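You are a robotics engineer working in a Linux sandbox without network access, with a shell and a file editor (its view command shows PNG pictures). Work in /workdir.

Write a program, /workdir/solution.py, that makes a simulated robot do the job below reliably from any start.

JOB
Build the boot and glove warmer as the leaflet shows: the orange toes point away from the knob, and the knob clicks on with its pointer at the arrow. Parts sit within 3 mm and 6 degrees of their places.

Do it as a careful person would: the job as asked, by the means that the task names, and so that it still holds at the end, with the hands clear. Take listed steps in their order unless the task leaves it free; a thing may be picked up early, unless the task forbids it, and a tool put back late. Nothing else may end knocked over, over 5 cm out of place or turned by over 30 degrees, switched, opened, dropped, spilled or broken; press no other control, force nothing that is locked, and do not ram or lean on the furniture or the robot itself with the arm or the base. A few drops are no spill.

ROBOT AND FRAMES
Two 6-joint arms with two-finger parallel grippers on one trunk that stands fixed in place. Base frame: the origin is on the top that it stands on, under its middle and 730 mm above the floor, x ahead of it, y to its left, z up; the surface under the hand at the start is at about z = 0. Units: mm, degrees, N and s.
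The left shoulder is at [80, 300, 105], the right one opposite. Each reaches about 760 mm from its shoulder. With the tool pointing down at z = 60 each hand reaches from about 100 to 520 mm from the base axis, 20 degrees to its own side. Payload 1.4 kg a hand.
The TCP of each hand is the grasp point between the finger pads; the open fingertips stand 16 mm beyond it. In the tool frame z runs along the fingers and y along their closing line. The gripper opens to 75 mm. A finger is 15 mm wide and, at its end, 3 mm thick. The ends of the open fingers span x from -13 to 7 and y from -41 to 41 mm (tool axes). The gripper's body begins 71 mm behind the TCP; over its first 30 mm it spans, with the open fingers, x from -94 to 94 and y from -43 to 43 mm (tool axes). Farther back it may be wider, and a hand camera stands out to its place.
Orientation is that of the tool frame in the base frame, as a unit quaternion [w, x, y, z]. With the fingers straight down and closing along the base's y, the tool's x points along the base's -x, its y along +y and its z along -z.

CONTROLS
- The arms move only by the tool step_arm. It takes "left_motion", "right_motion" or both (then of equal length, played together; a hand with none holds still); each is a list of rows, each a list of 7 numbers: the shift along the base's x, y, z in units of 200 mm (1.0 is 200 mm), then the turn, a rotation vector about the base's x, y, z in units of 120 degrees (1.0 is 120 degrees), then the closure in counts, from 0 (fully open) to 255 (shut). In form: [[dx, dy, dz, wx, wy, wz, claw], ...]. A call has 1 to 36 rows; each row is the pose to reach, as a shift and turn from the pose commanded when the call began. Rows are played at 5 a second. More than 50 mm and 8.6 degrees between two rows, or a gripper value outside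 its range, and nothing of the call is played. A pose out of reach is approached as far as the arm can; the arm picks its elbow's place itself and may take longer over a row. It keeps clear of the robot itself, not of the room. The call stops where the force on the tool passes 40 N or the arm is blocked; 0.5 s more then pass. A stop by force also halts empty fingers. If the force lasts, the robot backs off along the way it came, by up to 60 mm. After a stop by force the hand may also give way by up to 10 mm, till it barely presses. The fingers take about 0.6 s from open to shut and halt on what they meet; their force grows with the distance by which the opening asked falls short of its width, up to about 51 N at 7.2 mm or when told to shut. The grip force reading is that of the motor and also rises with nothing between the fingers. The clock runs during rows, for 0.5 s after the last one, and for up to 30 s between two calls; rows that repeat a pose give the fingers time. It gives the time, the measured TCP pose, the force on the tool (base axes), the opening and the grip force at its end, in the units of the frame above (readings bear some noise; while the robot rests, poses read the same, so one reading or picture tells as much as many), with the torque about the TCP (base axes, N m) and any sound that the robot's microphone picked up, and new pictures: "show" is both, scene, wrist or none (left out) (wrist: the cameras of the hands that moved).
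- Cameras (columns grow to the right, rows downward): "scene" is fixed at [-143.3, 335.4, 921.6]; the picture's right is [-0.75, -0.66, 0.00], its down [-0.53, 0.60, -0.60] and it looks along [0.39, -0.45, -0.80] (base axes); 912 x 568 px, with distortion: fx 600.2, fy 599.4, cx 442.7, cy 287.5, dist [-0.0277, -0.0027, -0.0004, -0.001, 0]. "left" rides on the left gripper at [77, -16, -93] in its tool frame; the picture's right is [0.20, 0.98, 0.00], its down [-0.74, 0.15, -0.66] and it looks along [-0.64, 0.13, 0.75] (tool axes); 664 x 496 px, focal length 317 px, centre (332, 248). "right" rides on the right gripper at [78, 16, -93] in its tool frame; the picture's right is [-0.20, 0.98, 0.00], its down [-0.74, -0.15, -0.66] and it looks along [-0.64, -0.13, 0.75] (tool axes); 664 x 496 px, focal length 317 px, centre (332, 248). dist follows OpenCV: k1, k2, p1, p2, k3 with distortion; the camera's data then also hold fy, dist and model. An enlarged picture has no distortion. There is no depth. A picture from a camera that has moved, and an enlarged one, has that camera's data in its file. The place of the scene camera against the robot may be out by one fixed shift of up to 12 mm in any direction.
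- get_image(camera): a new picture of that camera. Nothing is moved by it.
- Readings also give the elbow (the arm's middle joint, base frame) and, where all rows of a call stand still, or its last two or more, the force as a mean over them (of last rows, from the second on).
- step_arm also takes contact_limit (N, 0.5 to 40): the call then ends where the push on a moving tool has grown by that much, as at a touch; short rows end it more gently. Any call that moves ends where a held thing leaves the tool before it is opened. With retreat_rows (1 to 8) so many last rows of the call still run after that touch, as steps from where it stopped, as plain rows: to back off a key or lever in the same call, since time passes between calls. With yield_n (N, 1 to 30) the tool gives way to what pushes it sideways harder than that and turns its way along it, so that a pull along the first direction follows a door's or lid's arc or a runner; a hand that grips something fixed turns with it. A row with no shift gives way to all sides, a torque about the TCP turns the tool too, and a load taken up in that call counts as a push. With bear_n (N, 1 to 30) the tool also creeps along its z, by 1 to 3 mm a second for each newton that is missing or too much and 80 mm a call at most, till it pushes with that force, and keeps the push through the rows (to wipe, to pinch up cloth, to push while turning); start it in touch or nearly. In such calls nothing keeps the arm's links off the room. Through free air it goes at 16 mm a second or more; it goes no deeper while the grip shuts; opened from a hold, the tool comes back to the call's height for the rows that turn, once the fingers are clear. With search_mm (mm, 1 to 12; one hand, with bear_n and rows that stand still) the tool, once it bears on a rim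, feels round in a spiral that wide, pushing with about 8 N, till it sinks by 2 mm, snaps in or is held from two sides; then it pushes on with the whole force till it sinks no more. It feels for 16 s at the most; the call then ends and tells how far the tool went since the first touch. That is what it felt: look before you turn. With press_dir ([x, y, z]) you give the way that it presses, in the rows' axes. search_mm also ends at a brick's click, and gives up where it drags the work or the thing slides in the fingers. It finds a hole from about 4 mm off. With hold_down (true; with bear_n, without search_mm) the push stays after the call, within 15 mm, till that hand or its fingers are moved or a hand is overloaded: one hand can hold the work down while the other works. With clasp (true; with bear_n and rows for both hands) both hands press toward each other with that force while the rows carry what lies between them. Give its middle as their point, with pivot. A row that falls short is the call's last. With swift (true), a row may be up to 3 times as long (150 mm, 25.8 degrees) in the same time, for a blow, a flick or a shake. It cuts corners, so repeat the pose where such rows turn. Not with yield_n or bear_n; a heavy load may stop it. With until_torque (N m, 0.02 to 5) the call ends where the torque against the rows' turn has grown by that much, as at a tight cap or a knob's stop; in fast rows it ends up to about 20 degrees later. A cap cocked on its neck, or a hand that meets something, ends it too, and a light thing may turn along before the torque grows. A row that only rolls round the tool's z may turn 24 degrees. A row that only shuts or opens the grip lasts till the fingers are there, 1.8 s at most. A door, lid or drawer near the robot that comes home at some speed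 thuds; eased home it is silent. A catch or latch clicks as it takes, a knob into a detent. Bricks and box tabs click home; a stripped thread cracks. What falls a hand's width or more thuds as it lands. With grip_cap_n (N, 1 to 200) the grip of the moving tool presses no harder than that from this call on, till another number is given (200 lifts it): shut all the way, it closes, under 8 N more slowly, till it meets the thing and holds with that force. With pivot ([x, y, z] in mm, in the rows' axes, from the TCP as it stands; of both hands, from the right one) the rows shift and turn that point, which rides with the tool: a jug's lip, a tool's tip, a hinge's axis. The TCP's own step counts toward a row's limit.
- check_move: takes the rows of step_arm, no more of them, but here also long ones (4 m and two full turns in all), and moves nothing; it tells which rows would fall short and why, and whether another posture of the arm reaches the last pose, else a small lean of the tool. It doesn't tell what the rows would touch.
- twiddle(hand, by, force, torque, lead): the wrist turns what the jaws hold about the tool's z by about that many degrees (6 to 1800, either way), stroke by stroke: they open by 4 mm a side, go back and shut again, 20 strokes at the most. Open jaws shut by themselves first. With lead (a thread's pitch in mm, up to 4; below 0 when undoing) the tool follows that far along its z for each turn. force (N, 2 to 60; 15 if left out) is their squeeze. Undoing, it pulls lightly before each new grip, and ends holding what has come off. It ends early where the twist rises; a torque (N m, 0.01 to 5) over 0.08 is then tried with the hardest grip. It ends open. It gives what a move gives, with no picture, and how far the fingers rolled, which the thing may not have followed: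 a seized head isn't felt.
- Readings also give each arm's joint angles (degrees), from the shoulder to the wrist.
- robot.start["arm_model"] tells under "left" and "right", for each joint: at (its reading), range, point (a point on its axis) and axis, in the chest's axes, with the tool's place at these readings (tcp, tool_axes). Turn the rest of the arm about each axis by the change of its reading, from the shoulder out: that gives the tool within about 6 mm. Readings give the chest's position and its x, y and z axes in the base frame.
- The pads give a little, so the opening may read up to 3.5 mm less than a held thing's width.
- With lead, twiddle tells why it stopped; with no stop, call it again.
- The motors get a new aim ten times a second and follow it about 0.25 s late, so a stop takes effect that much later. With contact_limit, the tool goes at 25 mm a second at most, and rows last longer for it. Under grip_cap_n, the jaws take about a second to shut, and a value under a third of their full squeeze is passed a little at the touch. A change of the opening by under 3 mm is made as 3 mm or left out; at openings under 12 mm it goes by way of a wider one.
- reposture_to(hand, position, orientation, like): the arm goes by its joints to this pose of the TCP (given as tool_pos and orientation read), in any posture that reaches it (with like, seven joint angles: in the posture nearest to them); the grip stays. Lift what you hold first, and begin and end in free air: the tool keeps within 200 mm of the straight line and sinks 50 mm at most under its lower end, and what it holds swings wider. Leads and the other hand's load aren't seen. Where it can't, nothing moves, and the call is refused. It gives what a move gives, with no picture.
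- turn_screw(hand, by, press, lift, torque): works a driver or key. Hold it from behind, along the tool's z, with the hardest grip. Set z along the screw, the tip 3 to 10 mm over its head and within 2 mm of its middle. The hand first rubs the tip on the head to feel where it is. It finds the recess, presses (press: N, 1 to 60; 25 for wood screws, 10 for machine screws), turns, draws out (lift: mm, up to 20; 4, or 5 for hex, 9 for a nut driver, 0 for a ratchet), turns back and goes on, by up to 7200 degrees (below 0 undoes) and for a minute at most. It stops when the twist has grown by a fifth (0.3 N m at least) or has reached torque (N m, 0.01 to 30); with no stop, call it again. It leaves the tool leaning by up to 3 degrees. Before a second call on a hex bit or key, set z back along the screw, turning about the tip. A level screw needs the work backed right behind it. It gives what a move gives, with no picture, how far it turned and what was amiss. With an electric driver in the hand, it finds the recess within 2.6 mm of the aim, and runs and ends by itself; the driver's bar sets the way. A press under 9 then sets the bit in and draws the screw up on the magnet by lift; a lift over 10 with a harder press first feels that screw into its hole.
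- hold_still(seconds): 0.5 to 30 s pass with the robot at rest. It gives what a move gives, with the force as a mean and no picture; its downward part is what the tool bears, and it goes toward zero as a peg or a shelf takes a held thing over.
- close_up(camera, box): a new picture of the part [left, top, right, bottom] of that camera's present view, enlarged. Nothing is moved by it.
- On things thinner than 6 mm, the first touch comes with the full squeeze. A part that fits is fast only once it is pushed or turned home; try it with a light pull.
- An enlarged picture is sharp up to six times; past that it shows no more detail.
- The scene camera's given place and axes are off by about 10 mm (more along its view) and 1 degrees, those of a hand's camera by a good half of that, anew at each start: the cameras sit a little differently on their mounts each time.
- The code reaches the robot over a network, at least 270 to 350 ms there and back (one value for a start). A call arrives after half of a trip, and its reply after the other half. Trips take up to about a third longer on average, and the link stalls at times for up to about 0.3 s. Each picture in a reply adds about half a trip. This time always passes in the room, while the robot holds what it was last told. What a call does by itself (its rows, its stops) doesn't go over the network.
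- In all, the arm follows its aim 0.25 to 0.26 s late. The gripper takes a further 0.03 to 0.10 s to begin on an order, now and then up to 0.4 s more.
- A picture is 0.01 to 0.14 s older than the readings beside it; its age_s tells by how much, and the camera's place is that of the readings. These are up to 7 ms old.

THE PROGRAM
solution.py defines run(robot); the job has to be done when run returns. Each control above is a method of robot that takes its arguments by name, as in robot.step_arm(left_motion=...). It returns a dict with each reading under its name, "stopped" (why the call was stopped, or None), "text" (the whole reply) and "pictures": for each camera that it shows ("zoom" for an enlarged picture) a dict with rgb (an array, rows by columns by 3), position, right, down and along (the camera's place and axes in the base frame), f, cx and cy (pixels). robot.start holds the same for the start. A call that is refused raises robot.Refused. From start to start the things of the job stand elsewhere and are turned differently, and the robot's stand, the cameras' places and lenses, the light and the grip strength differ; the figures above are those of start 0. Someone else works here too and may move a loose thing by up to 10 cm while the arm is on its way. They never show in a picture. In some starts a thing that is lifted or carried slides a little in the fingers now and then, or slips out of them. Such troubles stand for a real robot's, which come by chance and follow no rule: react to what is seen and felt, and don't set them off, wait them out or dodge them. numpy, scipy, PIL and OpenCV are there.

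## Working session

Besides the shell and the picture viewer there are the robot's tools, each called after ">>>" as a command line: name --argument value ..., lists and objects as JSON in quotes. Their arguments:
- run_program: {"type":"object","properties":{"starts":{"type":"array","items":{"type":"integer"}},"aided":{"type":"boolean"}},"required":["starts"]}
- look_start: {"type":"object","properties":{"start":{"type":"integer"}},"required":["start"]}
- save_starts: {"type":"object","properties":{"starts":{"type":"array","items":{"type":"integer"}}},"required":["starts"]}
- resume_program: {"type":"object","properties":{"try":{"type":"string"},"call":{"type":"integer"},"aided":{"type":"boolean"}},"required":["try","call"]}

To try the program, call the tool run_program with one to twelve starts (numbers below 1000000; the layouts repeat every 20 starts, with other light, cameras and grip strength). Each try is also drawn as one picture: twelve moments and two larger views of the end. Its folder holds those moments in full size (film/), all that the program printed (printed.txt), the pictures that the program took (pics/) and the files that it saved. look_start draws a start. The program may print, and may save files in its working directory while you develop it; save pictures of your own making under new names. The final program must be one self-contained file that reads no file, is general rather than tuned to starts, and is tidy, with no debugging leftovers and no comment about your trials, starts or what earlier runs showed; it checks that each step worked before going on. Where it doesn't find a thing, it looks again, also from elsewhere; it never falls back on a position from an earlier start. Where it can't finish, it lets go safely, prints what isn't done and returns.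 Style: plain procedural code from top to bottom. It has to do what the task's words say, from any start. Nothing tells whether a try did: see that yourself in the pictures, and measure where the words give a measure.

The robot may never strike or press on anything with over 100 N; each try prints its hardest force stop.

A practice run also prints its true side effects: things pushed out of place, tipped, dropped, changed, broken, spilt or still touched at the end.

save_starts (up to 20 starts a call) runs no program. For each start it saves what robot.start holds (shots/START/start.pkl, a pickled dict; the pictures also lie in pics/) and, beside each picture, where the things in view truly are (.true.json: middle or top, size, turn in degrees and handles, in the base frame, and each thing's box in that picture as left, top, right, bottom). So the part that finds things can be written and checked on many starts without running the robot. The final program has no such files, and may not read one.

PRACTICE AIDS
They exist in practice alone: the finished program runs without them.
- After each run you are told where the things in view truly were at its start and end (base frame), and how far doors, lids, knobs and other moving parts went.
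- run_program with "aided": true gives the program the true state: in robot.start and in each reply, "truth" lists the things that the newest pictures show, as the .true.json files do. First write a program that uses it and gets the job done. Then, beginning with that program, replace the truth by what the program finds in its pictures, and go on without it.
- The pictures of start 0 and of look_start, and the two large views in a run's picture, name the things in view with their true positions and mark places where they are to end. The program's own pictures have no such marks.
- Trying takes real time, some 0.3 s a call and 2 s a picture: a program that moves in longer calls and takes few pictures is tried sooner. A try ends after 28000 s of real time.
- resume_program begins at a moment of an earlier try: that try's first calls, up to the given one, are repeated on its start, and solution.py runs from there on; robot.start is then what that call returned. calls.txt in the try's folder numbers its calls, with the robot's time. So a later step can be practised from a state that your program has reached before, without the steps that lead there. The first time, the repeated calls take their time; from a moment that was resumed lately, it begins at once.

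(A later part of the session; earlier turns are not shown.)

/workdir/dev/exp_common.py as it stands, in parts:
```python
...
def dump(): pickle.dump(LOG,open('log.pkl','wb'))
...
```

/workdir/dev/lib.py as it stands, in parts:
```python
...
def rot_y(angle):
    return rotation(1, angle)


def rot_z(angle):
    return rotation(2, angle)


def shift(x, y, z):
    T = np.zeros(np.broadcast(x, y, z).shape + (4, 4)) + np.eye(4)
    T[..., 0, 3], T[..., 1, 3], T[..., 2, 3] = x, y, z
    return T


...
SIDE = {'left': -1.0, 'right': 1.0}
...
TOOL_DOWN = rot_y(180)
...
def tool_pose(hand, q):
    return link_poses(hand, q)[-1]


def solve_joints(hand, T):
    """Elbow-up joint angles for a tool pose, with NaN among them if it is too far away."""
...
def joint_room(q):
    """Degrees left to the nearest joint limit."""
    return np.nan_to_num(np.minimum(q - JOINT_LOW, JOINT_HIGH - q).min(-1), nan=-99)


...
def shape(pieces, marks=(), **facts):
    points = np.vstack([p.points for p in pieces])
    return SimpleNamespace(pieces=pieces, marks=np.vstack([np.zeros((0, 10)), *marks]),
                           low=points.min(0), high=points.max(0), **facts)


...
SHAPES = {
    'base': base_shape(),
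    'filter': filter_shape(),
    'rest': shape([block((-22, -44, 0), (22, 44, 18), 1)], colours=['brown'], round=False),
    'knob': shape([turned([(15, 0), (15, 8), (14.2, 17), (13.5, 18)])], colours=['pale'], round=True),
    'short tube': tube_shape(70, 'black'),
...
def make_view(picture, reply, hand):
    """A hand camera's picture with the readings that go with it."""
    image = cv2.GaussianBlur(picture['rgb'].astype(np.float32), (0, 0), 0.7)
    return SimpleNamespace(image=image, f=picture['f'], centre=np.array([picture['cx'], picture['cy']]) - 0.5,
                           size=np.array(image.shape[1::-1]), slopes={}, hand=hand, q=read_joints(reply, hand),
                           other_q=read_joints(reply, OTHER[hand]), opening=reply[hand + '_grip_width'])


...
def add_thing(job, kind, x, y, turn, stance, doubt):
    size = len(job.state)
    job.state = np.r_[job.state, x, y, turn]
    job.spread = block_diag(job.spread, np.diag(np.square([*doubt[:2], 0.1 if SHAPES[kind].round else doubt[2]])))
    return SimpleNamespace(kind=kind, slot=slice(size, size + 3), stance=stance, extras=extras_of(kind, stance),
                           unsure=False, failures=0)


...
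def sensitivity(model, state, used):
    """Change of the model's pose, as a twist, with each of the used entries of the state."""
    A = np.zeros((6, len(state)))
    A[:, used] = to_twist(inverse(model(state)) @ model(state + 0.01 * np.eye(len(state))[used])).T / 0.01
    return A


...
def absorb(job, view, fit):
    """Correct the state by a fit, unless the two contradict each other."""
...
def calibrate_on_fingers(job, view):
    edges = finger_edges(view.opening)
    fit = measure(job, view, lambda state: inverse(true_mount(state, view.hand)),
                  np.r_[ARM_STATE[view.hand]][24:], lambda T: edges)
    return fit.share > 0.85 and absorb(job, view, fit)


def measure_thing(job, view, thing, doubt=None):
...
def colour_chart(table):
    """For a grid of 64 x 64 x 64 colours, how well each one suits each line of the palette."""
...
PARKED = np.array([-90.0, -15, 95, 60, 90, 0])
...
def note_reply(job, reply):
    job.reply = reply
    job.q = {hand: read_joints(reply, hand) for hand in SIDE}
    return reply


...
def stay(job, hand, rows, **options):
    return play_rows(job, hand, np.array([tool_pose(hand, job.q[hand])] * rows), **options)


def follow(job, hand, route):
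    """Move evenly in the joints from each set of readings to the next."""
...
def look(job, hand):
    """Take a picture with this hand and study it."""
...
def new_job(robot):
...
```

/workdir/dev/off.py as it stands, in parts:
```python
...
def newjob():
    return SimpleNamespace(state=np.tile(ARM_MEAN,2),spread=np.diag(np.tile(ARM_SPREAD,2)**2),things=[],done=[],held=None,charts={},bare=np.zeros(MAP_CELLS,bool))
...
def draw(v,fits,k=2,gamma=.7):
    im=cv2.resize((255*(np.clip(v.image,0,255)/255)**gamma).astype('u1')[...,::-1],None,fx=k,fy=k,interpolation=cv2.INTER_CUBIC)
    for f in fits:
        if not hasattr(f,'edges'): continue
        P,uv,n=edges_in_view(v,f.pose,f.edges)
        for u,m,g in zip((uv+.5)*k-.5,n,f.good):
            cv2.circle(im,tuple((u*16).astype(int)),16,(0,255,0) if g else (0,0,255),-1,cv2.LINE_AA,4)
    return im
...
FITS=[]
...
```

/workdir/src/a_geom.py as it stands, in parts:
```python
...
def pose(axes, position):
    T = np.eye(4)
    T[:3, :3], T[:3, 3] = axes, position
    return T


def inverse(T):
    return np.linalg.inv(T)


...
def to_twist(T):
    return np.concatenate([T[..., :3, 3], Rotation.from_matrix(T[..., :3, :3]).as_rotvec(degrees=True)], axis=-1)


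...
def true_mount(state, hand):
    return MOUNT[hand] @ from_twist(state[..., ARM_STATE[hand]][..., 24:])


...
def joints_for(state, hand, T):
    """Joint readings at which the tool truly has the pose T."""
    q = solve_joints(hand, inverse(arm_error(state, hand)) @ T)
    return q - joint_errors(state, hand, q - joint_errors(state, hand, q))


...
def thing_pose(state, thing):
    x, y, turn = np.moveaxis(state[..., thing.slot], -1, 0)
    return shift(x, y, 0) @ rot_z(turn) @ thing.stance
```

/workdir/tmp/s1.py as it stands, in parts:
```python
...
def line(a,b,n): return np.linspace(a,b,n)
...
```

View /workdir/runs/007_start19/film.png

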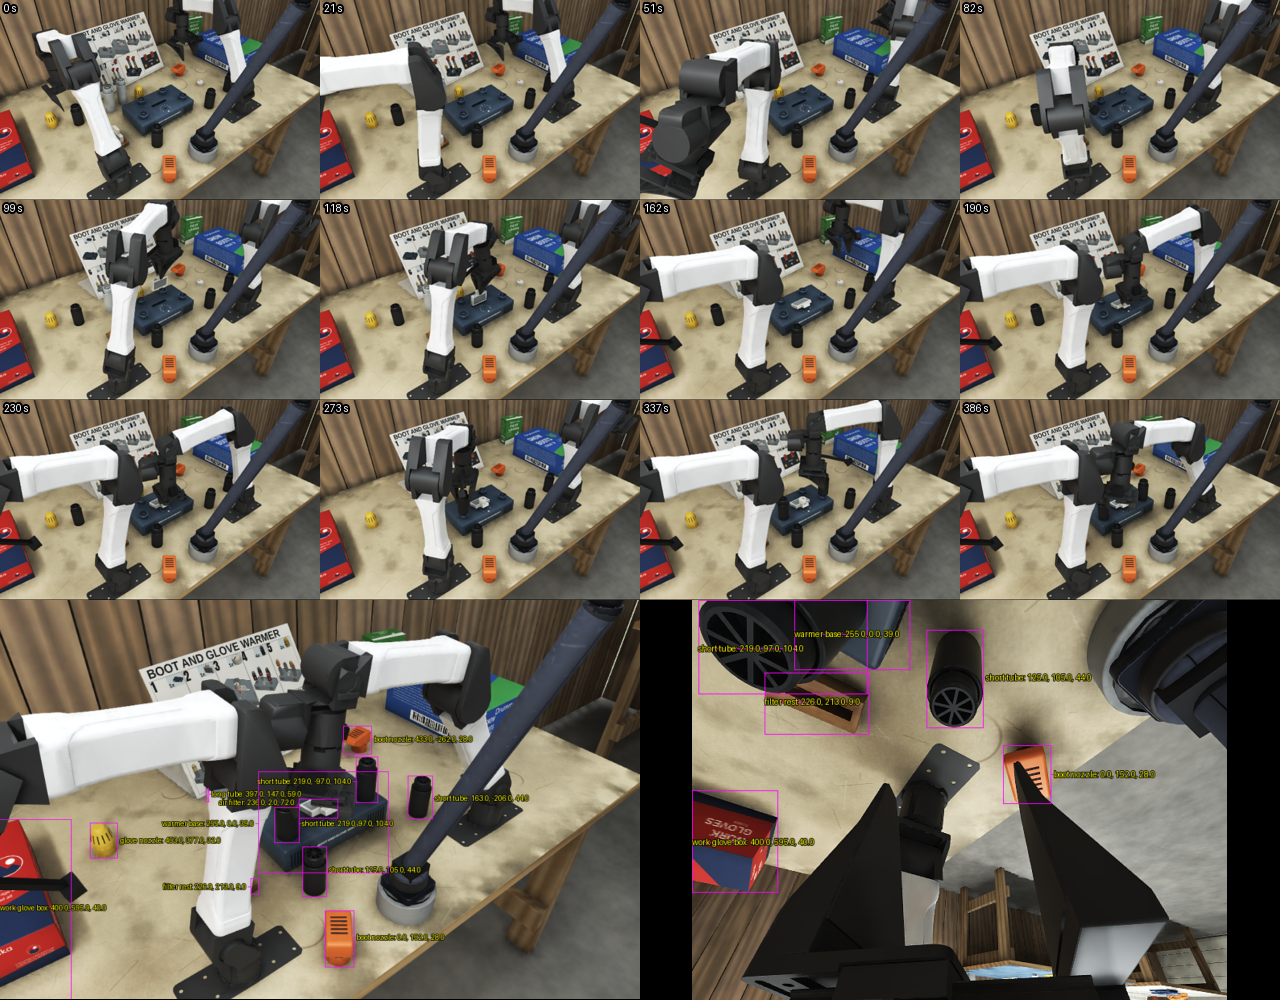

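```bash
cd /workdir && cat >> dev/off.py <<'E'
_CH={}
def load_look(run,n):
    import glob
    d=pickle.load(open(glob.glob(f'/workdir/runs/{run}*/look%03d.pkl'%n)[0],'rb'));job=SimpleNamespace(**d['job']);job.charts={}
    for h,t in (d['tables'] or {}).items():
        if tuple(t) not in _CH: _CH[tuple(t)]=colour_chart(t)
        job.charts[h]=_CH[tuple(t)]
    for t in job.things:
        t.extras=[(SHAPES[min(SHAPES,key=lambda k:abs(SHAPES[k].high-f.high).sum())],T) for f,T in t.extras]
    pic=dict(d['picture'],rgb=cv2.imdecode(d['jpg'],1));job.reply=d['reply']
    v=make_view(pic,d['reply'],d['hand']);v.rgb=pic['rgb'];v.pic=pic;v.call=d['call'];v.reply=d['reply']
    return job,v
def redo(job,v):
    FITS.clear();lib.take_view=lambda job,hand:v
    lib.look(job,v.hand);return list(FITS)
E
cat > tmp/v.py <<'E'
import sys;sys.path.insert(0,'dev')
from off import *
# usage: v.py run n[:x0,y0,x1,y1] ... ; k scale
run=sys.argv[1];ims=[];k=float(sys.argv[2]);raw='raw' in sys.argv
for a in sys.argv[3:]:
    if a=='raw': continue
    n,*box=a.split(':');job,v=load_look(run,int(n));F=[] if raw else redo(job,v)
    if raw: v.image=v.rgb.astype('f4')
    im=draw(v,F,k)
    if box: x0,y0,x1,y1=[int(int(x)*k) for x in box[0].split(',')];im=im[y0:y1,x0:x1]
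    ims.append(im)
H=max(i.shape[0] for i in ims);W=max(i.shape[1] for i in ims)
ims=[np.pad(i,((0,H-i.shape[0]),(0,W-i.shape[1]),(0,0))) for i in ims];c=max(1,min(len(ims),1500//W))
ims+=[0*ims[0]]*(-len(ims)%c)
cv2.imwrite('tmp/b.png',np.vstack([np.hstack(ims[i:i+c]) for i in range(0,len(ims),c)]))
E
python3 tmp/v.py 007_start19 2 19; sed -n '/PUSH_HOME c81/,$p' runs/007_start19/trace.txt | cut -c1-300 | grep -v "^   base" | tail -n +38 | head -75
```

```text
  c110 t230.6 r n1 [214.1   0.7  99.2] part [-36.6   1.9  80.8] F [ 1.1 -1.2  8.9] w 28.1 {'show': 'wrist'}  
 LOOK 31 0.2s seen ['ba'] shares 0.81/17 0.79/271 0.00/0 0.00/0 0.00/0 play [-0.08 -0.04 -0.04  0.13  0.18  0.  ] unsure []
   held slip [-1.2 -0.1 -1.6  0.  -4.   0. ] in base [-38.    1.9  81. ] axis [4.4 2.2] head 179.2 est-true [-8.4 -1.3 -1.1] true [219.0, 2.0, 91.0] yaw -87.0 tilt 12
  c111 t232.5 r n3 [207.5  -0.2  94.9]  F [0.6 0.1 8. ] w 52.1   
  c112 t234.0 r n3 [197.1  -5.  112.5]  F [0.3 0.9 1. ] w 52.4   
  c113 t235.0 r n1 [197.5  -5.1 112.1]  F [ 0.6 -1.4 -0.5] w 52.4 {'show': 'wrist'}  
 LOOK 32 0.2s seen ['ba'] shares 0.76/280 0.00/0 0.00/0 0.00/0 play [-0.02  0.03  0.02 -0.1  -0.11 -0.  ] unsure []
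CHOOSE_PICK c113 short tube
  (0.3s)
PICK c113 short tube left at [401.  285.6  -0. ] tilt 6
  c114 t236.8 r n2 [195.9  -2.3 156.8]  F [-1.2 -4.6 -3.8] w 52.4   
  c115 t241.2 r n18 [ 366.2 -394.9  263.1]  F [1.8 0.2 0.6] w 52.4   
  c116 t245.4 r n17 [  57.4 -592.1  360.9]  F [ 0.7  2.9 -6. ] w 52.4   
  c117 t247.1 r n4 [  57.4 -591.7  239.2]  F [ 0.  -1.5  3.4] w 52.4   
  c118 t250.9 l n15 [402.2 285.2 173.6]  F [4.7 0.2 1.8] w 64.2   
  c119 t252.1 l n2 [400.2 286.5 122.6]  F [ 3.1 -0.7  2.2] w 64.2   
  c120 t253.2 l n1 [400.  286.2 122. ]  F [0.3 0.3 0.4] w 64.2 {'show': 'wrist'}  
 LOOK 33 0.2s seen ['gl', 'sh', 'lo'] shares 0.93/53 0.95/103 0.83/78 0.00/0 play [-0.05  0.04  0.01  0.01 -0.08  0.02] unsure []
  c121 t254.7 l n2 [400.6 284.9 107.5]  F [3.3 0.1 1.4] w 64.2   
  c122 t255.8 l n1 [400.6 285.2 107.4]  F [ 1.1 -0.1  1. ] w 64.2 {'show': 'wrist'}  
 LOOK 34 0.2s seen ['gl', 'sh', 'lo'] shares 0.90/46 0.95/106 0.81/68 0.00/0 play [-0.11  0.05  0.03  0.09 -0.04  0.01] unsure []
  c123 t257.7 l n4 [400.4 283.9  52.9]  F [ 0.6 -0.3  1.5] w 64.2   
  c124 t258.7 l n1 [400.8 284.7  49.9]  F [-0.1 -0.3  0.6] w 64.2   
  c125 t259.7 l n1 [400.8 284.6  49.9]  F [0.3 0.3 0. ] w 64.2 {'show': 'wrist'}  
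 LOOK 35 0.2s seen ['gl', 'sh', 'lo'] shares 0.97/30 0.90/113 0.75/40 play [ 0.01 -0.05 -0.05 -0.05 -0.11  0.  ] unsure []
  c126 t262.3 l n5 [402.  284.1  50.6]  F [-2.   0.6  0. ] w 41.0   
  c127 t263.7 l n3 [401.1 283.7  81.8] part [150.  287.3  31.8] F [-4.8  0.8 -2.3] w 41.0   
  c128 t264.8 l n1 [401.5 283.7  82.2] part [150.5 287.3  32.2] F [-0.8  0.7 -0.2] w 41.0 {'show': 'wrist'}  
 LOOK 36 0.2s seen ['gl', 'lo'] shares 0.85/82 0.94/47 0.79/57 0.00/0 play [-0.07  0.05  0.03  0.03  0.   -0.02] unsure []
   held slip [ 2.   0.2 -0.6  0.  -0.4 -0. ] in base [147.7 288.6  31.5] axis [ 0.1 -0.2] head 0.2 est-true [-5.3 -2.1  0.5] true [404.0, 287.0, 75.0] yaw -89.0 tilt 1
CHOOSE_GOAL c128 
  (0.0s)
PUSH_HOME c128 short tube [-36.  97.  60.]
  c129 t266.8 l n4 [400.9 284.8 200.4] part [152.2 288.3 150.8] F [ 3.4 -0.8  0.8] w 41.0   
  c130 t269.2 l n8 [212.3  92.5 195.3] part [-37.9  95.5 145.6] F [ 2.4 -2.6  1.7] w 40.7   
  c131 t270.4 l n2 [215.2  93.3 146. ] part [-35.1  96.4  96.4] F [ 0.1 -2.3  0.9] w 40.7   
  c132 t271.5 l n1 [215.2  93.2 145.8] part [-35.2  96.4  96.1] F [ 0.2 -1.8  0.3] w 40.7 {'show': 'wrist'}  
 LOOK 37 0.4s seen ['ba', 'sh', 'lo'] shares 0.77/74 0.70/259 0.00/0 0.00/0 0.00/0 0.00/0 0.76/25 play [ 0.06  0.05  0.07  0.08 -0.07 -0.09] unsure []
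   held slip [ 2.5  0.1 -0.9 -0.4 -0.5  0. ] in base [-36.2  98.   95.6] axis [-0.1 -0.5] head -45.6 est-true [-7.4 -0.4  1.6] true [220.0, 96.0, 138.0] yaw -135.0 tilt 1
  c133 t273.0 l n1 [214.8  93.4 139.3] part [-35.4  97.3  90. ] F [ 2.6 -3.3  2.2] w 40.7   
  c134 t274.0 l n1 [214.6  93.9 138.7] part [-36.   97.7  89.4] F [0.7 0.2 0.1] w 40.7   
  c135 t275.2 l n1 [215.1  93.4 137.8] part [-35.4  97.2  88.5] F [-0.5 -0.4  0. ] w 40.7   
  c136 t276.2 l n1 [215.1  93.4 137.8] part [-35.4  97.2  88.5] F [ 0.3  0.1 -0.6] w 40.7 {'show': 'wrist'}  
 LOOK 38 0.3s seen ['ba', 'sh', 'lo'] shares 0.79/76 0.71/263 0.00/0 0.00/0 0.00/0 0.00/0 0.70/21 play [ 0.04  0.05  0.07  0.11 -0.05 -0.06] unsure []
   held slip [ 2.6  0.1 -1.  -0.4 -0.4  0. ] in base [-35.8  97.9  88.4] axis [0.1 0. ] head -44.9 est-true [-7.8 -0.3  1.4] true [221.0, 96.0, 131.0] yaw -134.0 tilt 1
  c137 t277.7 l n1 [215.   92.2 133.4] part [-35.5  96.2  84.1] F [ 2.7 -1.9  1.5] w 40.7   
  c138 t278.7 l n1 [214.7  93.2 130.7] part [-36.1  97.3  81.4] F [ 0.2 -1.2 -0.2] w 40.7   
  c139 t279.7 l n1 [215.   93.9 131.4] part [-35.9  98.1  82.2] F [ 0.3 -1.6 -0.3] w 40.7   
  c140 t280.7 l n1 [214.1  93.1 132.3] part [-36.7  97.3  83. ] F [ 0.3  0.4 -1.9] w 40.7   
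  c141 t281.8 l n1 [215.1  92.5 132.8] part [-35.6  96.5  83.5] F [-0.1  0.8 -1.3] w 40.7   
  c142 t282.8 l n1 [215.   92.7 133. ] part [-35.7  96.8  83.7] F [ 0.2  0.8 -0.9] w 40.7 {'show': 'wrist'}  
 LOOK 39 0.3s seen ['ba', 'lo'] shares 0.84/80 0.69/255 0.00/0 0.00/0 0.00/0 0.00/0 0.70/19 play [-0.06  0.04  0.06  0.04 -0.04  0.04] unsure []
   held slip [ 2.4  0.1 -0.9 -0.4 -0.5  0. ] in base [-34.9  96.9  83.4] axis [-0.1  0.2] head -44.6 est-true [-8.1 -0.3  1.4] true [222.0, 95.0, 126.0] yaw -134.0 tilt 1
  c143 t284.2 l n1 [215.6  92.4 131.3] part [-34.6  96.6  82. ] F [-1.1  0.9 -1.7] w 40.7   
  c144 t285.3 l n1 [213.9  93.7 129.7] part [-36.6  98.2  80.4] F [-1.4  2.2 -1.1] w 40.7   
  c145 t286.3 l n1 [214.6  92.3 129.9] part [-35.8  96.4  80.5] F [-0.5  0.6 -1.3] w 40.7   
  c146 t287.4 l n1 [213.4  93.  130.8] part [-37.2  97.2  81.5] F [-2.2  3.1 -3.7] w 40.7   
  c147 t288.4 l n1 [214.6  93.2 130. ] part [-36.2  97.4  80.6] F [-0.4  1.  -0.8] w 40.7   
  c148 t292.2 l n15 [215.   92.3 128.4] part [-35.   95.5  79. ] F [ 1.2 -1.9  9.6] w 40.7 {'bear_n': 10, 'press_dir': [0, 0, -1]}  left joints allow a turn about the tool's z of: [130.0, -120.0]
  c149 t293.2 l n1 [215.   92.3 128.4] part [-35.   95.5  79. ] F [ 0.9 -2.2  9.3] w 40.7 {'show': 'wrist'}  
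 LOOK 40 0.3s seen ['ba', 'sh', 'lo'] shares 0.83/80 0.69/253 0.00/0 0.00/0 0.00/0 0.00/0 0.74/23 play [-0.01 -0.    0.02  0.07 -0.03 -0.06] unsure []
   held slip [ 2.4  0.1 -0.9 -0.4 -0.5  0. ] in base [-35.1  95.6  79.4] axis [-0.7  1.1] head -45.2 est-true [-7.7 -0.   1.4] true [221.0, 94.0, 122.0] yaw -135.0 tilt 1
  c150 t302.6 l n15 [211.4  95.1 112.3] part [-35.5  95.6  63. ] F [-0.2  0.7  1.1] w 41.0 {'bear_n': 28, 'press_dir': [0, 0, -1], 'search_mm': 3} stopped in row 15 (left hand): it sank and bears again, or is held from two sides; the commanded pose is now the measured one left joints allow a turn ab
  c151 t303.7 l n1 [211.4  95.1 112.3] part [-35.4  95.6  63. ] F [0.4 0.  0.9] w 41.0 {'show': 'wrist'}  
 LOOK 41 0.3s seen ['ba', 'sh', 'lo'] shares 0.75/72 0.67/242 0.00/0 0.00/0 0.00/0 0.00/0 0.71/22 play [-0.09 -0.01  0.04  0.14 -0.05 -0.02] unsure []
   held slip [ 1.6  0.2 -0.9 -0.6  5.1  0. ] in base [-38.4  99.8  62.8] axis [-0.4  0.2] head -44.9 est-true [-8.7  0.3  1.8] true [219.0, 97.0, 105.0] yaw -135.0 tilt 0
  c152 t305.8 l n3 [211.4  96.  110.6]  F [ 0.2  0.4 -0.1] w 63.8   
  c153 t307.6 l n5 [211.3  97.  183.1]  F [-0.2  2.  -2.6] w 63.8   
  c154 t308.6 l n1 [211.1  96.8 183.1]  F [-0.8 -0.1 -1.3] w 63.8 {'show': 'wrist'}  
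 LOOK 42 0.3s seen ['ba', 'gl', 'sh', 'lo', 'lo'] shares 0.61/335 0.00/0 0.84/38 0.84/59 0.86/103 1.00/35 play [ 0.06  0.01 -0.03 -0.06  0.08  0.11] unsure []
CHOOSE_PICK c154 short tube
  (0.3s)
PICK c154 short tube right at [ 184.4 -370.3    0.1] tilt 0
  c155 t313.9 l n19 [ 68.8 602.6 248.2]  F [ 0.9 -1.3 -2.4] w 63.8   
  c156 t316.8 r n10 [ 184.3 -373.   125.3]  F [ 0.7 -0.3  1. ] w 64.2   
```

View /workdir/tmp/b.png

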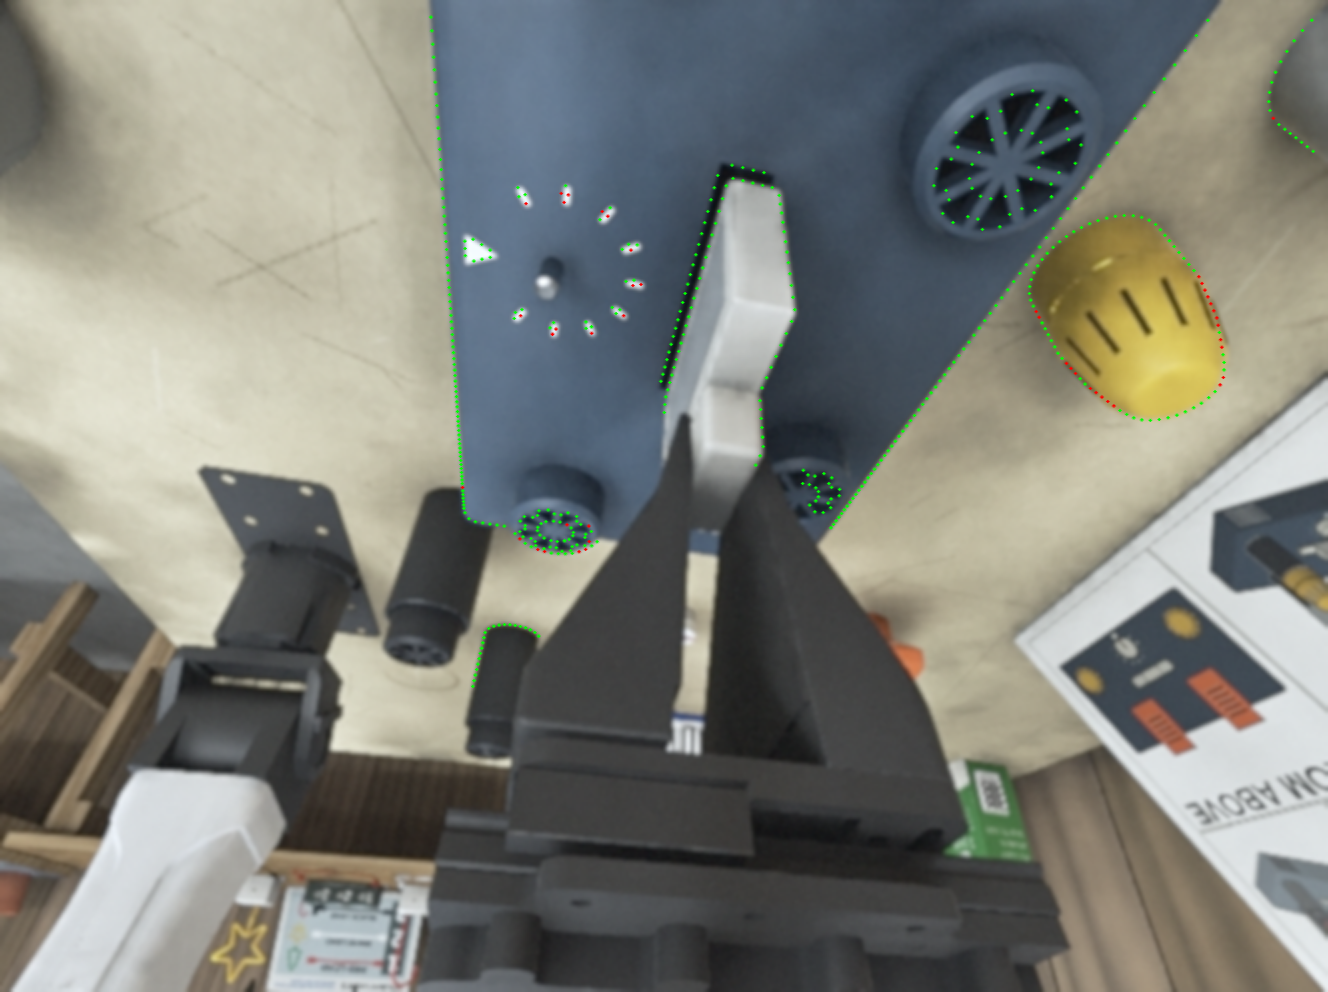

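```bash
cd /workdir && python3 tmp/v.py 007_start19 2.2 39:170,30,500,330 41:170,30,500,330 36:170,30,500,330 26:170,30,500,330; sed -n '/PUSH_HOME c15[0-9]\|PUSH_HOME c16[0-9]/,$p' runs/007_start19/trace.txt | cut -c1-420 | grep -v "^   base" | grep -v "  c1[0-9]* t[0-9.]* . n1 .*[0-9]  *$" | head -40; head -c 1500 runs/007_start19/calls.txt | tail -c 600
```

```text
PUSH_HOME c165 short tube [-36. -97.  60.]
  c166 t333.0 r n14 [210.3 -98.4 194.9] part [-33.9 -93.1 146.6] F [-2.3 -1.8 -2.9] w 40.7   
  c167 t334.2 r n2 [210.7 -98.9 144.6] part [-36.3 -96.7  96.1] F [-0.2  0.5  0.5] w 40.7   
  c168 t335.2 r n1 [210.5 -99.1 144.7] part [-36.5 -97.   96.2] F [-0.5  0.1  0.1] w 40.7 {'show': 'wrist'}  
 LOOK 47 0.3s seen ['ba', 'bo'] shares 0.82/83 0.64/222 0.00/0 0.00/0 0.65/52 0.00/0 0.00/0 play [-0.08 -0.09 -0.08 -0.02  0.17 -0.05] unsure []
   held slip [ 0.6 -0.2 -1.5  0.1 -0.3 -0. ] in base [-34.9 -97.5  97.2] axis [ 0.1 -0.2] head 105.2 est-true [-7.1 -3.1  0.2] true [219.0, -97.0, 141.0] yaw 160.0 tilt 1
  c173 t340.8 r n1 [210.8 -98.3 137.1] part [-36.1 -96.5  88.6] F [ 0.2  0.4 -0.8] w 40.7 {'show': 'wrist'}  
 LOOK 48 0.3s seen ['ba', 'bo', 'lo'] shares 0.84/85 0.70/236 0.00/0 0.00/0 0.62/45 0.00/0 0.00/0 play [-0.02 -0.12 -0.09  0.17  0.04 -0.12] unsure []
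   held slip [ 0.5 -0.3 -1.5  0.1 -0.3  0. ] in base [-37.  -97.2  89.5] axis [0.  0.1] head 104.9 est-true [-8.2 -2.4  1.5] true [218.0, -97.0, 132.0] yaw 159.0 tilt 0
  c176 t344.3 r n1 [211.3 -99.1 131.2] part [-35.5 -97.4  82.7] F [-0.3  0.1  0.2] w 40.7 {'show': 'wrist'}  
 LOOK 49 0.3s seen ['ba', 'lo'] shares 0.84/85 0.68/224 0.00/0 0.00/0 0.52/28 0.00/0 0.00/0 play [ 0.04 -0.    0.03  0.19 -0.2  -0.06] unsure []
   held slip [ 0.5 -0.3 -1.5  0.1 -0.3  0. ] in base [-37.3 -97.6  81.9] axis [0.4 0.1] head 104.9 est-true [-8.3 -3.6  0.9] true [218.0, -96.0, 125.0] yaw 159.0 tilt 0
  c183 t354.7 r n15 [210.5 -99.6 108.3] part [-36.3 -97.5  59.8] F [ 1.7  2.  10.8] w 40.7 {'bear_n': 10, 'press_dir': [0, 0, -1]}  right joints allow a turn about the tool's z of: [110.0, -130.0]
  c184 t355.7 r n1 [210.4 -99.6 108.4] part [-36.3 -97.5  59.9] F [1.5 1.7 9.9] w 40.7 {'show': 'wrist'}  
 LOOK 50 0.3s seen ['ba', 'lo'] shares 0.88/89 0.65/194 0.00/0 0.00/0 0.62/20 1.00/14 0.00/0 play [ 0.07  0.07  0.04 -0.02 -0.2   0.02] unsure []
   held slip [ 0.6 -0.2 -1.6  0.1 -0.3  0. ] in base [-36.2 -96.5  59.2] axis [-0.3 -0.6] head 104.6 est-true [-8.6 -2.3 -0.8] true [219.0, -97.0, 104.0] yaw 159.0 tilt 1
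  c185 t373.1 r n15 [209.3 -97.2 107.1] part [-37.  -95.1  58.7] F [-0.3 -3.   9.9] w 40.7 {'bear_n': 28, 'press_dir': [0, 0, -1], 'search_mm': 3}  right joints allow a turn about the tool's z of: [110.0, -130.0] | the right tool went since the first touch: [-0.2, 0.5, -0.1]
  c186 t374.1 r n1 [209.3 -97.2 107.3] part [-37.  -95.1  58.9] F [ 1.  -2.2  9.8] w 40.7 {'show': 'wrist'}  
 LOOK 51 0.3s seen ['ba'] shares 0.87/87 0.63/191 0.00/0 0.00/0 0.57/20 0.93/14 0.00/0 play [-0.11  0.02  0.01  0.02 -0.07  0.02] unsure []
   held slip [ 0.4 -0.3 -1.6  0.   1.1  0. ] in base [-36.7 -96.7  59.2] axis [0.  0.5] head 104.2 est-true [-8.9 -2.6 -0.8] true [219.0, -96.0, 104.0] yaw 159.0 tilt 1
  c187 t376.2 r n3 [213.1 -94.1  96.9]  F [-0.7 -0.9  2.3] w 63.5   
  c188 t378.0 r n5 [213.  -93.  166.5]  F [-1.3 -1.2 -1.7] w 63.5   
  c189 t379.0 r n1 [212.7 -92.7 166.5]  F [-1.1 -0.7 -0.5] w 63.5 {'show': 'wrist'}  
 LOOK 52 0.3s seen ['ba', 'bo', 'gl', 'lo', 'lo'] shares 0.80/433 0.00/0 0.00/0 0.68/78 0.81/44 1.00/31 0.92/70 play [ 0.01 -0.05 -0.07  0.11  0.14 -0.08] unsure []
CHOOSE_PICK c189 short tube
  (0.2s)
PICK c189 short tube right at [116.6 101.9   0. ] tilt 6
  c190 t380.9 r n2 [212.5 -91.1 217. ]  F [2.  2.  2.7] w 63.5   
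  c191 t384.4 r n13 [117.5  98.8 176.1]  F [-0.5 -2.9 -2.2] w 63.5   
  c192 t385.4 r n2 [118.2  99.8 175.4]  F [-0.6 -4.6 -2.8] w 63.5   
t call last):
  File "solution.py", line 1584, in run
    _run(robot)
    ~~~~^^^^^^^
  File "solution.py", line 1454, in run
    install(job, kind)
    ~~~~~~~^^^^^^^^^^^
  File "solution.py", line 1429, in install
    pick(job, *choose_pick(job, kind, seats))
    ~~~~^^^^^^^^^^^^^^^^^^^^^^^^^^^^^^^^^^^^^
ep_arm
49 109.1 s step_arm
50 110.8 s step_arm
51 111.8 s step_arm
52 112.9 s step_arm
53 113.9 s step_arm
54 114.9 s step_arm
55 116.5 s step_arm
56 117.5 s step_arm
57 118.5 s step_arm
58 119.6 s step_arm
59 120.6 s step_arm
60 121.6 s step_arm
61 125.5 s step_arm
62 126.5 s step_arm
63 144.0 s step_arm
64 145.0 s step_arm
65 147.2 s step_arm
66 148.8 s step_arm
67 149.8 s step_arm
68 153.8 s step_arm
69 157.0 s step_arm
70 158.6 s step_arm
71 162.1 s step_arm
72 163.7 s step_arm
73 164.7 s step_arm
74 166.3 s step_arm
75 167.3 s step_arm
76 168.8 s step_arm
77 169.8 s step_arm
78 170.8 s st
```

View /workdir/tmp/b.png

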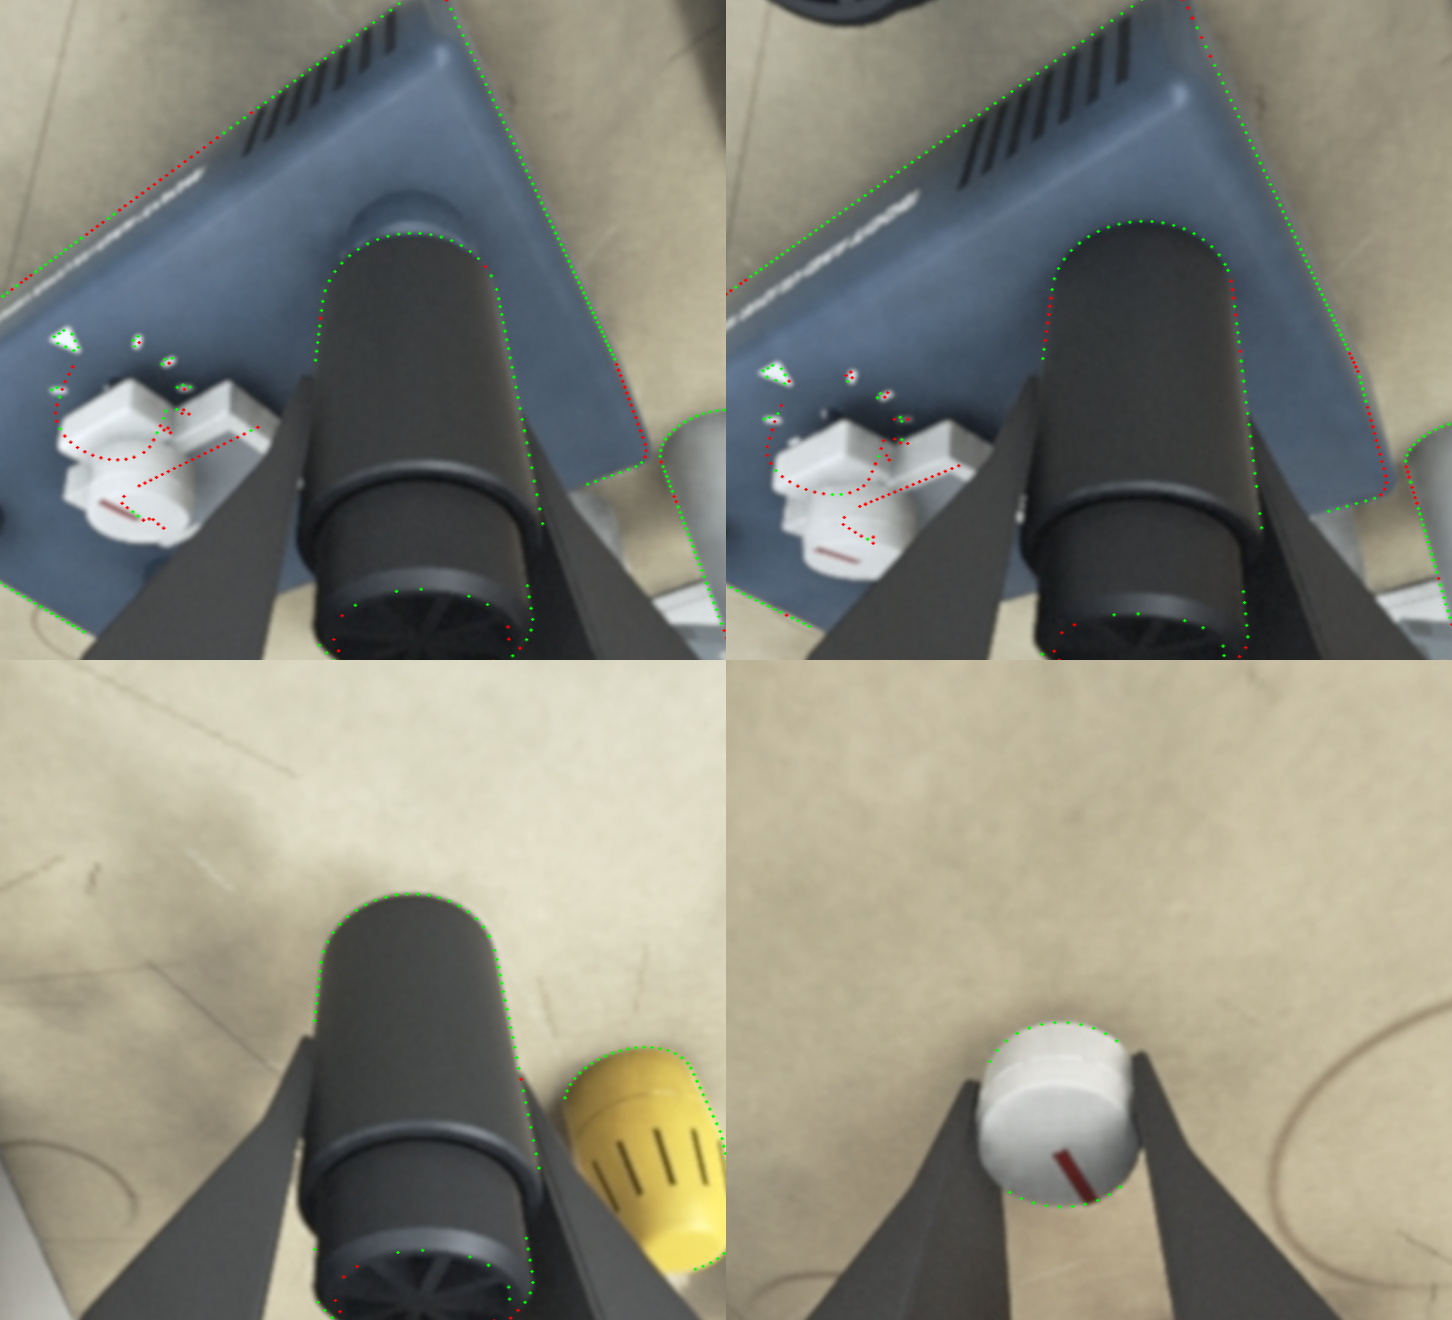

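```bash
cd /workdir && cat > dev/e7.py <<'E'


import pickle
def run(robot):
    job=new_job(robot);L=[];h='left'
    def keep(tag,r,**k):
        p=r.get('pictures',{});L.append(dict(tag=tag,r={a:b for a,b in r.items() if a not in('pictures','truth')},pics={a:b for a,b in p.items()},**k))
    base=[t for t in robot.get_image(camera='scene')['truth']+robot.start['truth'] if t['name']=='warmer base']
    bx,by=base[0]['centre'][:2] if base else (255,0)
    for h in ('left','right'):
        s=SIDE[h]
        x,y,_=tool_pose(h,job.q[h])[:3,3]
        follow(job,h,[solve_joints(h,shift(x,y,200)@rot_z(s*job.q[h][0])@rot_y(-22)@TOOL_DOWN),PARKED])
    h='left';az=np.degrees(np.arctan2(by-300,bx-60))
    q0=solve_joints(h,shift(bx+10,by-10,165)@rot_z(az)@rot_y(-24)@TOOL_DOWN)
    follow(job,h,[solve_joints(h,shift(bx+10,by-10,240)@rot_z(az)@rot_y(-34)@TOOL_DOWN),q0])
    cmd=job.q[h].copy()
    def move(dq,show=True,rows=1):
        nonlocal cmd
        A,B=tool_pose(h,cmd),tool_pose(h,cmd+dq);cmd=cmd+dq
        row=np.r_[(B-A)[:3,3]/200,Rotation.from_matrix(B[:3,:3]@A[:3,:3].T).as_rotvec(degrees=True)/120,0].tolist()
        r=note_reply(job,robot.step_arm(left_motion=[row]*rows,**({'show':'wrist'} if show else {})));keep('fine',r,cmd=cmd.copy())
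    for j,u in enumerate((.2,.2,.2,.4,.4,.4)):
        e=np.eye(6)[j]*u
        move(6*e,False);move(0*e)
        for k in range(12): move(-e,k%2)
        move(0*e,False);move(0*e,False,5)
        for k in range(6): move(e,k%2)
    R=np.random.default_rng(1);c0=cmd.copy()
    for k in range(30): move(c0-cmd+R.normal(size=6)*(.5,.5,.5,1,1,1),k%3==0)
    for dx,dy,z,a,t in [(-30,0,150,-60,18),(-70,0,150,-20,42),(-40,100,135,-40,36),(30,-40,180,-70,30)]:
        q=solve_joints(h,shift(bx+dx,by+dy,z)@rot_z(a)@rot_y(-t)@TOOL_DOWN)
        if joint_room(q)<2: print('skip',dx);continue
        follow(job,h,[q]);keep('wide',stay(job,h,2,show='wrist'))
        for box in ([100,0,366,198],[300,0,566,198],[100,150,366,348],[300,150,566,348]):
            keep('zoom',robot.close_up(camera=h,box=box))
    pickle.dump(L,open('log.pkl','wb'))
E
cat dev/lib.py dev/e7.py > solution.py; python3 -m py_compile solution.py
```

```text
(no output)
```

>>> run_program --starts '[19,37]' --aided true

```text
start 19: the program ran to its end; ended at 220 s after 194 calls; force stops 0; side effects: none; picture: runs/008_start19/film.png
truly, at the start (base frame, mm): short tube middle [404.0, 286.0, 44.0], turned -89.0 degrees; short tube middle [125.0, 105.0, 44.0], turned 65.0 degrees; short tube middle [195.0, -365.0, 44.0], turned 56.0 degrees; short tube middle [163.0, -206.0, 44.0], turned -45.0 degrees; long tube middle [397.0, 147.0, 59.0], turned 102.0 degrees; boot nozzle middle [0.0, 152.0, 28.0], turned -127.0 degrees; glove nozzle middle [453.0, 377.0, 32.0], turned 148.0 degrees; long tube middle [415.0, 77.0, 59.0], turned -97.0 degrees; boot nozzle middle [433.0, -262.0, 28.0], turned 11.0 degrees; glove nozzle middle [393.0, 2.0, 32.0], turned -160.0 degrees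; air filter middle [226.0, 212.0, 36.0], turned 4.0 degrees; timer knob middle [307.0, -296.0, 9.0], turned 99.0 degrees; filter rest middle [226.0, 212.0, 9.0], turned 4.0 degrees; snow boot box middle [400.0, -595.0, 60.0], turned -88.0 degrees; work glove box middle [400.0, 595.0, 40.0], turned -92.0 degrees; leaflet middle [612.0, -39.0, 133.0], turned -82.0 degrees
truly, at the end (base frame, mm): short tube middle [404.0, 286.0, 44.0], turned -89.0 degrees; short tube middle [125.0, 105.0, 44.0], turned 65.0 degrees; short tube middle [195.0, -365.0, 44.0], turned 56.0 degrees; short tube middle [163.0, -206.0, 44.0], turned -45.0 degrees; long tube middle [397.0, 147.0, 59.0], turned 102.0 degrees; boot nozzle middle [0.0, 152.0, 28.0], turned -127.0 degrees; glove nozzle middle [453.0, 377.0, 32.0], turned 148.0 degrees; boot nozzle middle [433.0, -262.0, 28.0], turned 11.0 degrees; glove nozzle middle [393.0, 2.0, 32.0], turned -160.0 degrees; timer knob middle [307.0, -296.0, 9.0], turned 99.0 degrees; warmer base middle [255.0, 0.0, 39.0], turned -90.0 degrees; filter rest middle [226.0, 212.0, 9.0], turned 4.0 degrees; leaflet middle [612.0, -39.0, 133.0], turned -82.0 degrees; snow boot box middle [400.0, -595.0, 60.0], turned -88.0 degrees

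start 37: the program ran to its end; ended at 218 s after 193 calls; force stops 0; side effects: none; picture: runs/008_start37/film.png
truly, at the start (base frame, mm): short tube middle [453.0, 258.0, 44.0], turned 21.0 degrees; short tube middle [148.0, 471.0, 44.0], turned 129.0 degrees; short tube middle [407.0, -57.0, 44.0], turned -45.0 degrees; short tube middle [188.0, -205.0, 44.0], turned -146.0 degrees; long tube middle [406.0, 84.0, 59.0], turned -121.0 degrees; boot nozzle middle [321.0, 318.0, 28.0], turned -43.0 degrees; glove nozzle middle [414.0, 376.0, 32.0], turned -95.0 degrees; long tube middle [193.0, -115.0, 59.0], turned 160.0 degrees; boot nozzle middle [86.0, 110.0, 28.0], turned 105.0 degrees; glove nozzle middle [358.0, -301.0, 32.0], turned -120.0 degrees; air filter middle [206.0, 294.0, 36.0], turned 14.0 degrees; timer knob middle [82.0, -57.0, 9.0], turned -174.0 degrees; snow boot box middle [400.0, -495.0, 60.0], turned -88.0 degrees; filter rest middle [206.0, 294.0, 9.0], turned 14.0 degrees; warmer base middle [255.0, 100.0, 39.0], turned -90.0 degrees; leaflet middle [594.0, -13.0, 133.0], turned -95.0 degrees
truly, at the end (base frame, mm): short tube middle [453.0, 258.0, 44.0], turned 21.0 degrees; short tube middle [407.0, -57.0, 44.0], turned -45.0 degrees; short tube middle [188.0, -205.0, 44.0], turned -146.0 degrees; long tube middle [406.0, 84.0, 59.0], turned -121.0 degrees; boot nozzle middle [321.0, 318.0, 28.0], turned -43.0 degrees; glove nozzle middle [414.0, 376.0, 32.0], turned -95.0 degrees; long tube middle [193.0, -115.0, 59.0], turned 160.0 degrees; boot nozzle middle [86.0, 110.0, 28.0], turned 105.0 degrees; glove nozzle middle [358.0, -301.0, 32.0], turned -120.0 degrees; air filter middle [206.0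, 294.0, 36.0], turned 14.0 degrees; timer knob middle [82.0, -57.0, 9.0], turned -174.0 degrees; warmer base middle [255.0, 100.0, 39.0], turned -90.0 degrees; filter rest middle [206.0, 294.0, 9.0], turned 14.0 degrees; leaflet middle [594.0, -13.0, 133.0], turned -95.0 degrees; snow boot box middle [400.0, -495.0, 60.0], turned -88.0 degrees
```

```bash
cd /workdir; cat > tmp/f1.py <<'E'
import sys;sys.path.insert(0,'dev')
from off import *
from PIL import Image,ImageDraw
def fuse(r,h):
    w,x,y,z=r[h+'_orientation'];T=pose(Rotation.from_quat([x,y,z,w]).as_matrix(),r[h+'_tool_pos'])
    q=np.delete(np.array(r[h+'_joint angles'],float),2)
    A=sensitivity(lambda q:tool_pose(h,q),q,np.arange(6));e=to_twist(inverse(tool_pose(h,q))@T);W=np.diag([1,1,1,.8,.8,.8])
    return q+np.linalg.solve(A.T@W@A+np.eye(6),A.T@W@e)
out=[]
for run,by in (('008_start19',0),('008_start37',100)):
    L=pickle.load(open(f'runs/{run}/log.pkl','rb'));job=newjob();base=add_thing(job,'base',255,by,0,np.eye(4),(6,6,1));job.things=[base]
    F=[l for l in L if l['tag']=='fine'];C=np.array([l['cmd'] for l in F]);Q=np.array([fuse(l['r'],'left') for l in F]);V=np.full_like(Q,np.nan);CAM=[]
    first=True
    for i,l in enumerate(F):
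        if not l['pics']: continue
        v=make_view(l['pics']['left'],l['r'],'left');v.q=Q[i].copy()
        if first:
            calibrate_on_fingers(job,v)
            f=measure_thing(job,v,base);absorb(job,v,f);first=False;v.q=Q[i].copy()
        f=measure_thing(job,v,base,(2,2,2,1,1,1))
        cam=thing_pose(job.state,base)@inverse(f.pose)
        V[i]=joints_for(job.state,'left',cam@inverse(true_mount(job.state,'left')))
    out.append((C,Q,V))
pickle.dump(out,open('tmp/f1.pkl','wb'))
im=Image.new('RGB',(1500,1200),'white');d=ImageDraw.Draw(im)
for r,(C,Q,V) in enumerate(out):
    for j in range(6):
        y0=100+200*j;x0=10+750*r;k=60
        d.line([x0,y0,x0+730,y0],fill='gray')
        for i in range(len(C)):
            x=x0+i*4.4
            for val,col in ((C[i,j]-Q[i,j]-np.median(C[:,j]-Q[:,j]),'blue'),(V[i,j]-Q[i,j]-np.nanmedian(V[:,j]-Q[:,j]),'red')):
                if np.isfinite(val): d.ellipse([x-2,y0-val*k*2-2,x+2,y0-val*k*2+2],fill=col)
        d.text((x0,y0-90),'J%d  (blue cmd-read, red true-read; 120px=1deg)'%(j+1),fill='black')
im.save('tmp/a.png')
np.set_printoptions(precision=2)
C,Q,V=out[0]
for j in range(6):
    s=slice(22*j,22*j+22);print(j+1,(C-Q)[s,j]-np.median((C-Q)[:,j]))
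E
python3 tmp/f1.py
```

```text
1 [ 0.22  0.25  0.19  0.09 -0.13 -0.12 -0.11 -0.13 -0.19 -0.29 -0.19 -0.23 -0.24 -0.16 -0.16 -0.16 -0.04 -0.03  0.03  0.19  0.15  0.05]
2 [ 0.47  0.47  0.26  0.1  -0.1  -0.17 -0.4   0.16 -0.07 -0.01 -0.22 -0.05 -0.02 -0.12 -0.16 -0.16  0.02  0.2   0.42  0.39  0.41  0.12]
3 [-0.29 -0.25 -0.46  0.15  0.03 -0.19  0.01 -0.1  -0.01 -0.1  -0.3  -0.14 -0.12 -0.09 -0.09 -0.09  0.1  -0.3  -0.13  0.09 -0.08 -0.31]
4 [ 0.39  0.21  0.12 -0.16 -0.44 -0.44 -0.45 -0.45 -0.1  -0.19 -0.35 -0.25 -0.43  0.09  0.06  0.06  0.41 -0.15  0.28  0.22  0.16  0.55]
5 [ 0.2   0.23  0.3  -0.22 -0.32 -0.19 -0.32 -0.3  -0.42 -0.43 -0.36 -0.27 -0.43 -0.29 -0.26 -0.26  0.11 -0.26  0.14  0.09  0.5   0.21]
6 [ 0.24  0.22 -0.14  0.03 -0.35 -0.36 -0.4  -0.27 -0.14 -0.28 -0.14 -0.25  0.15 -0.22 -0.22 -0.22  0.18  0.15  0.09  0.19  0.26  0.38]
```

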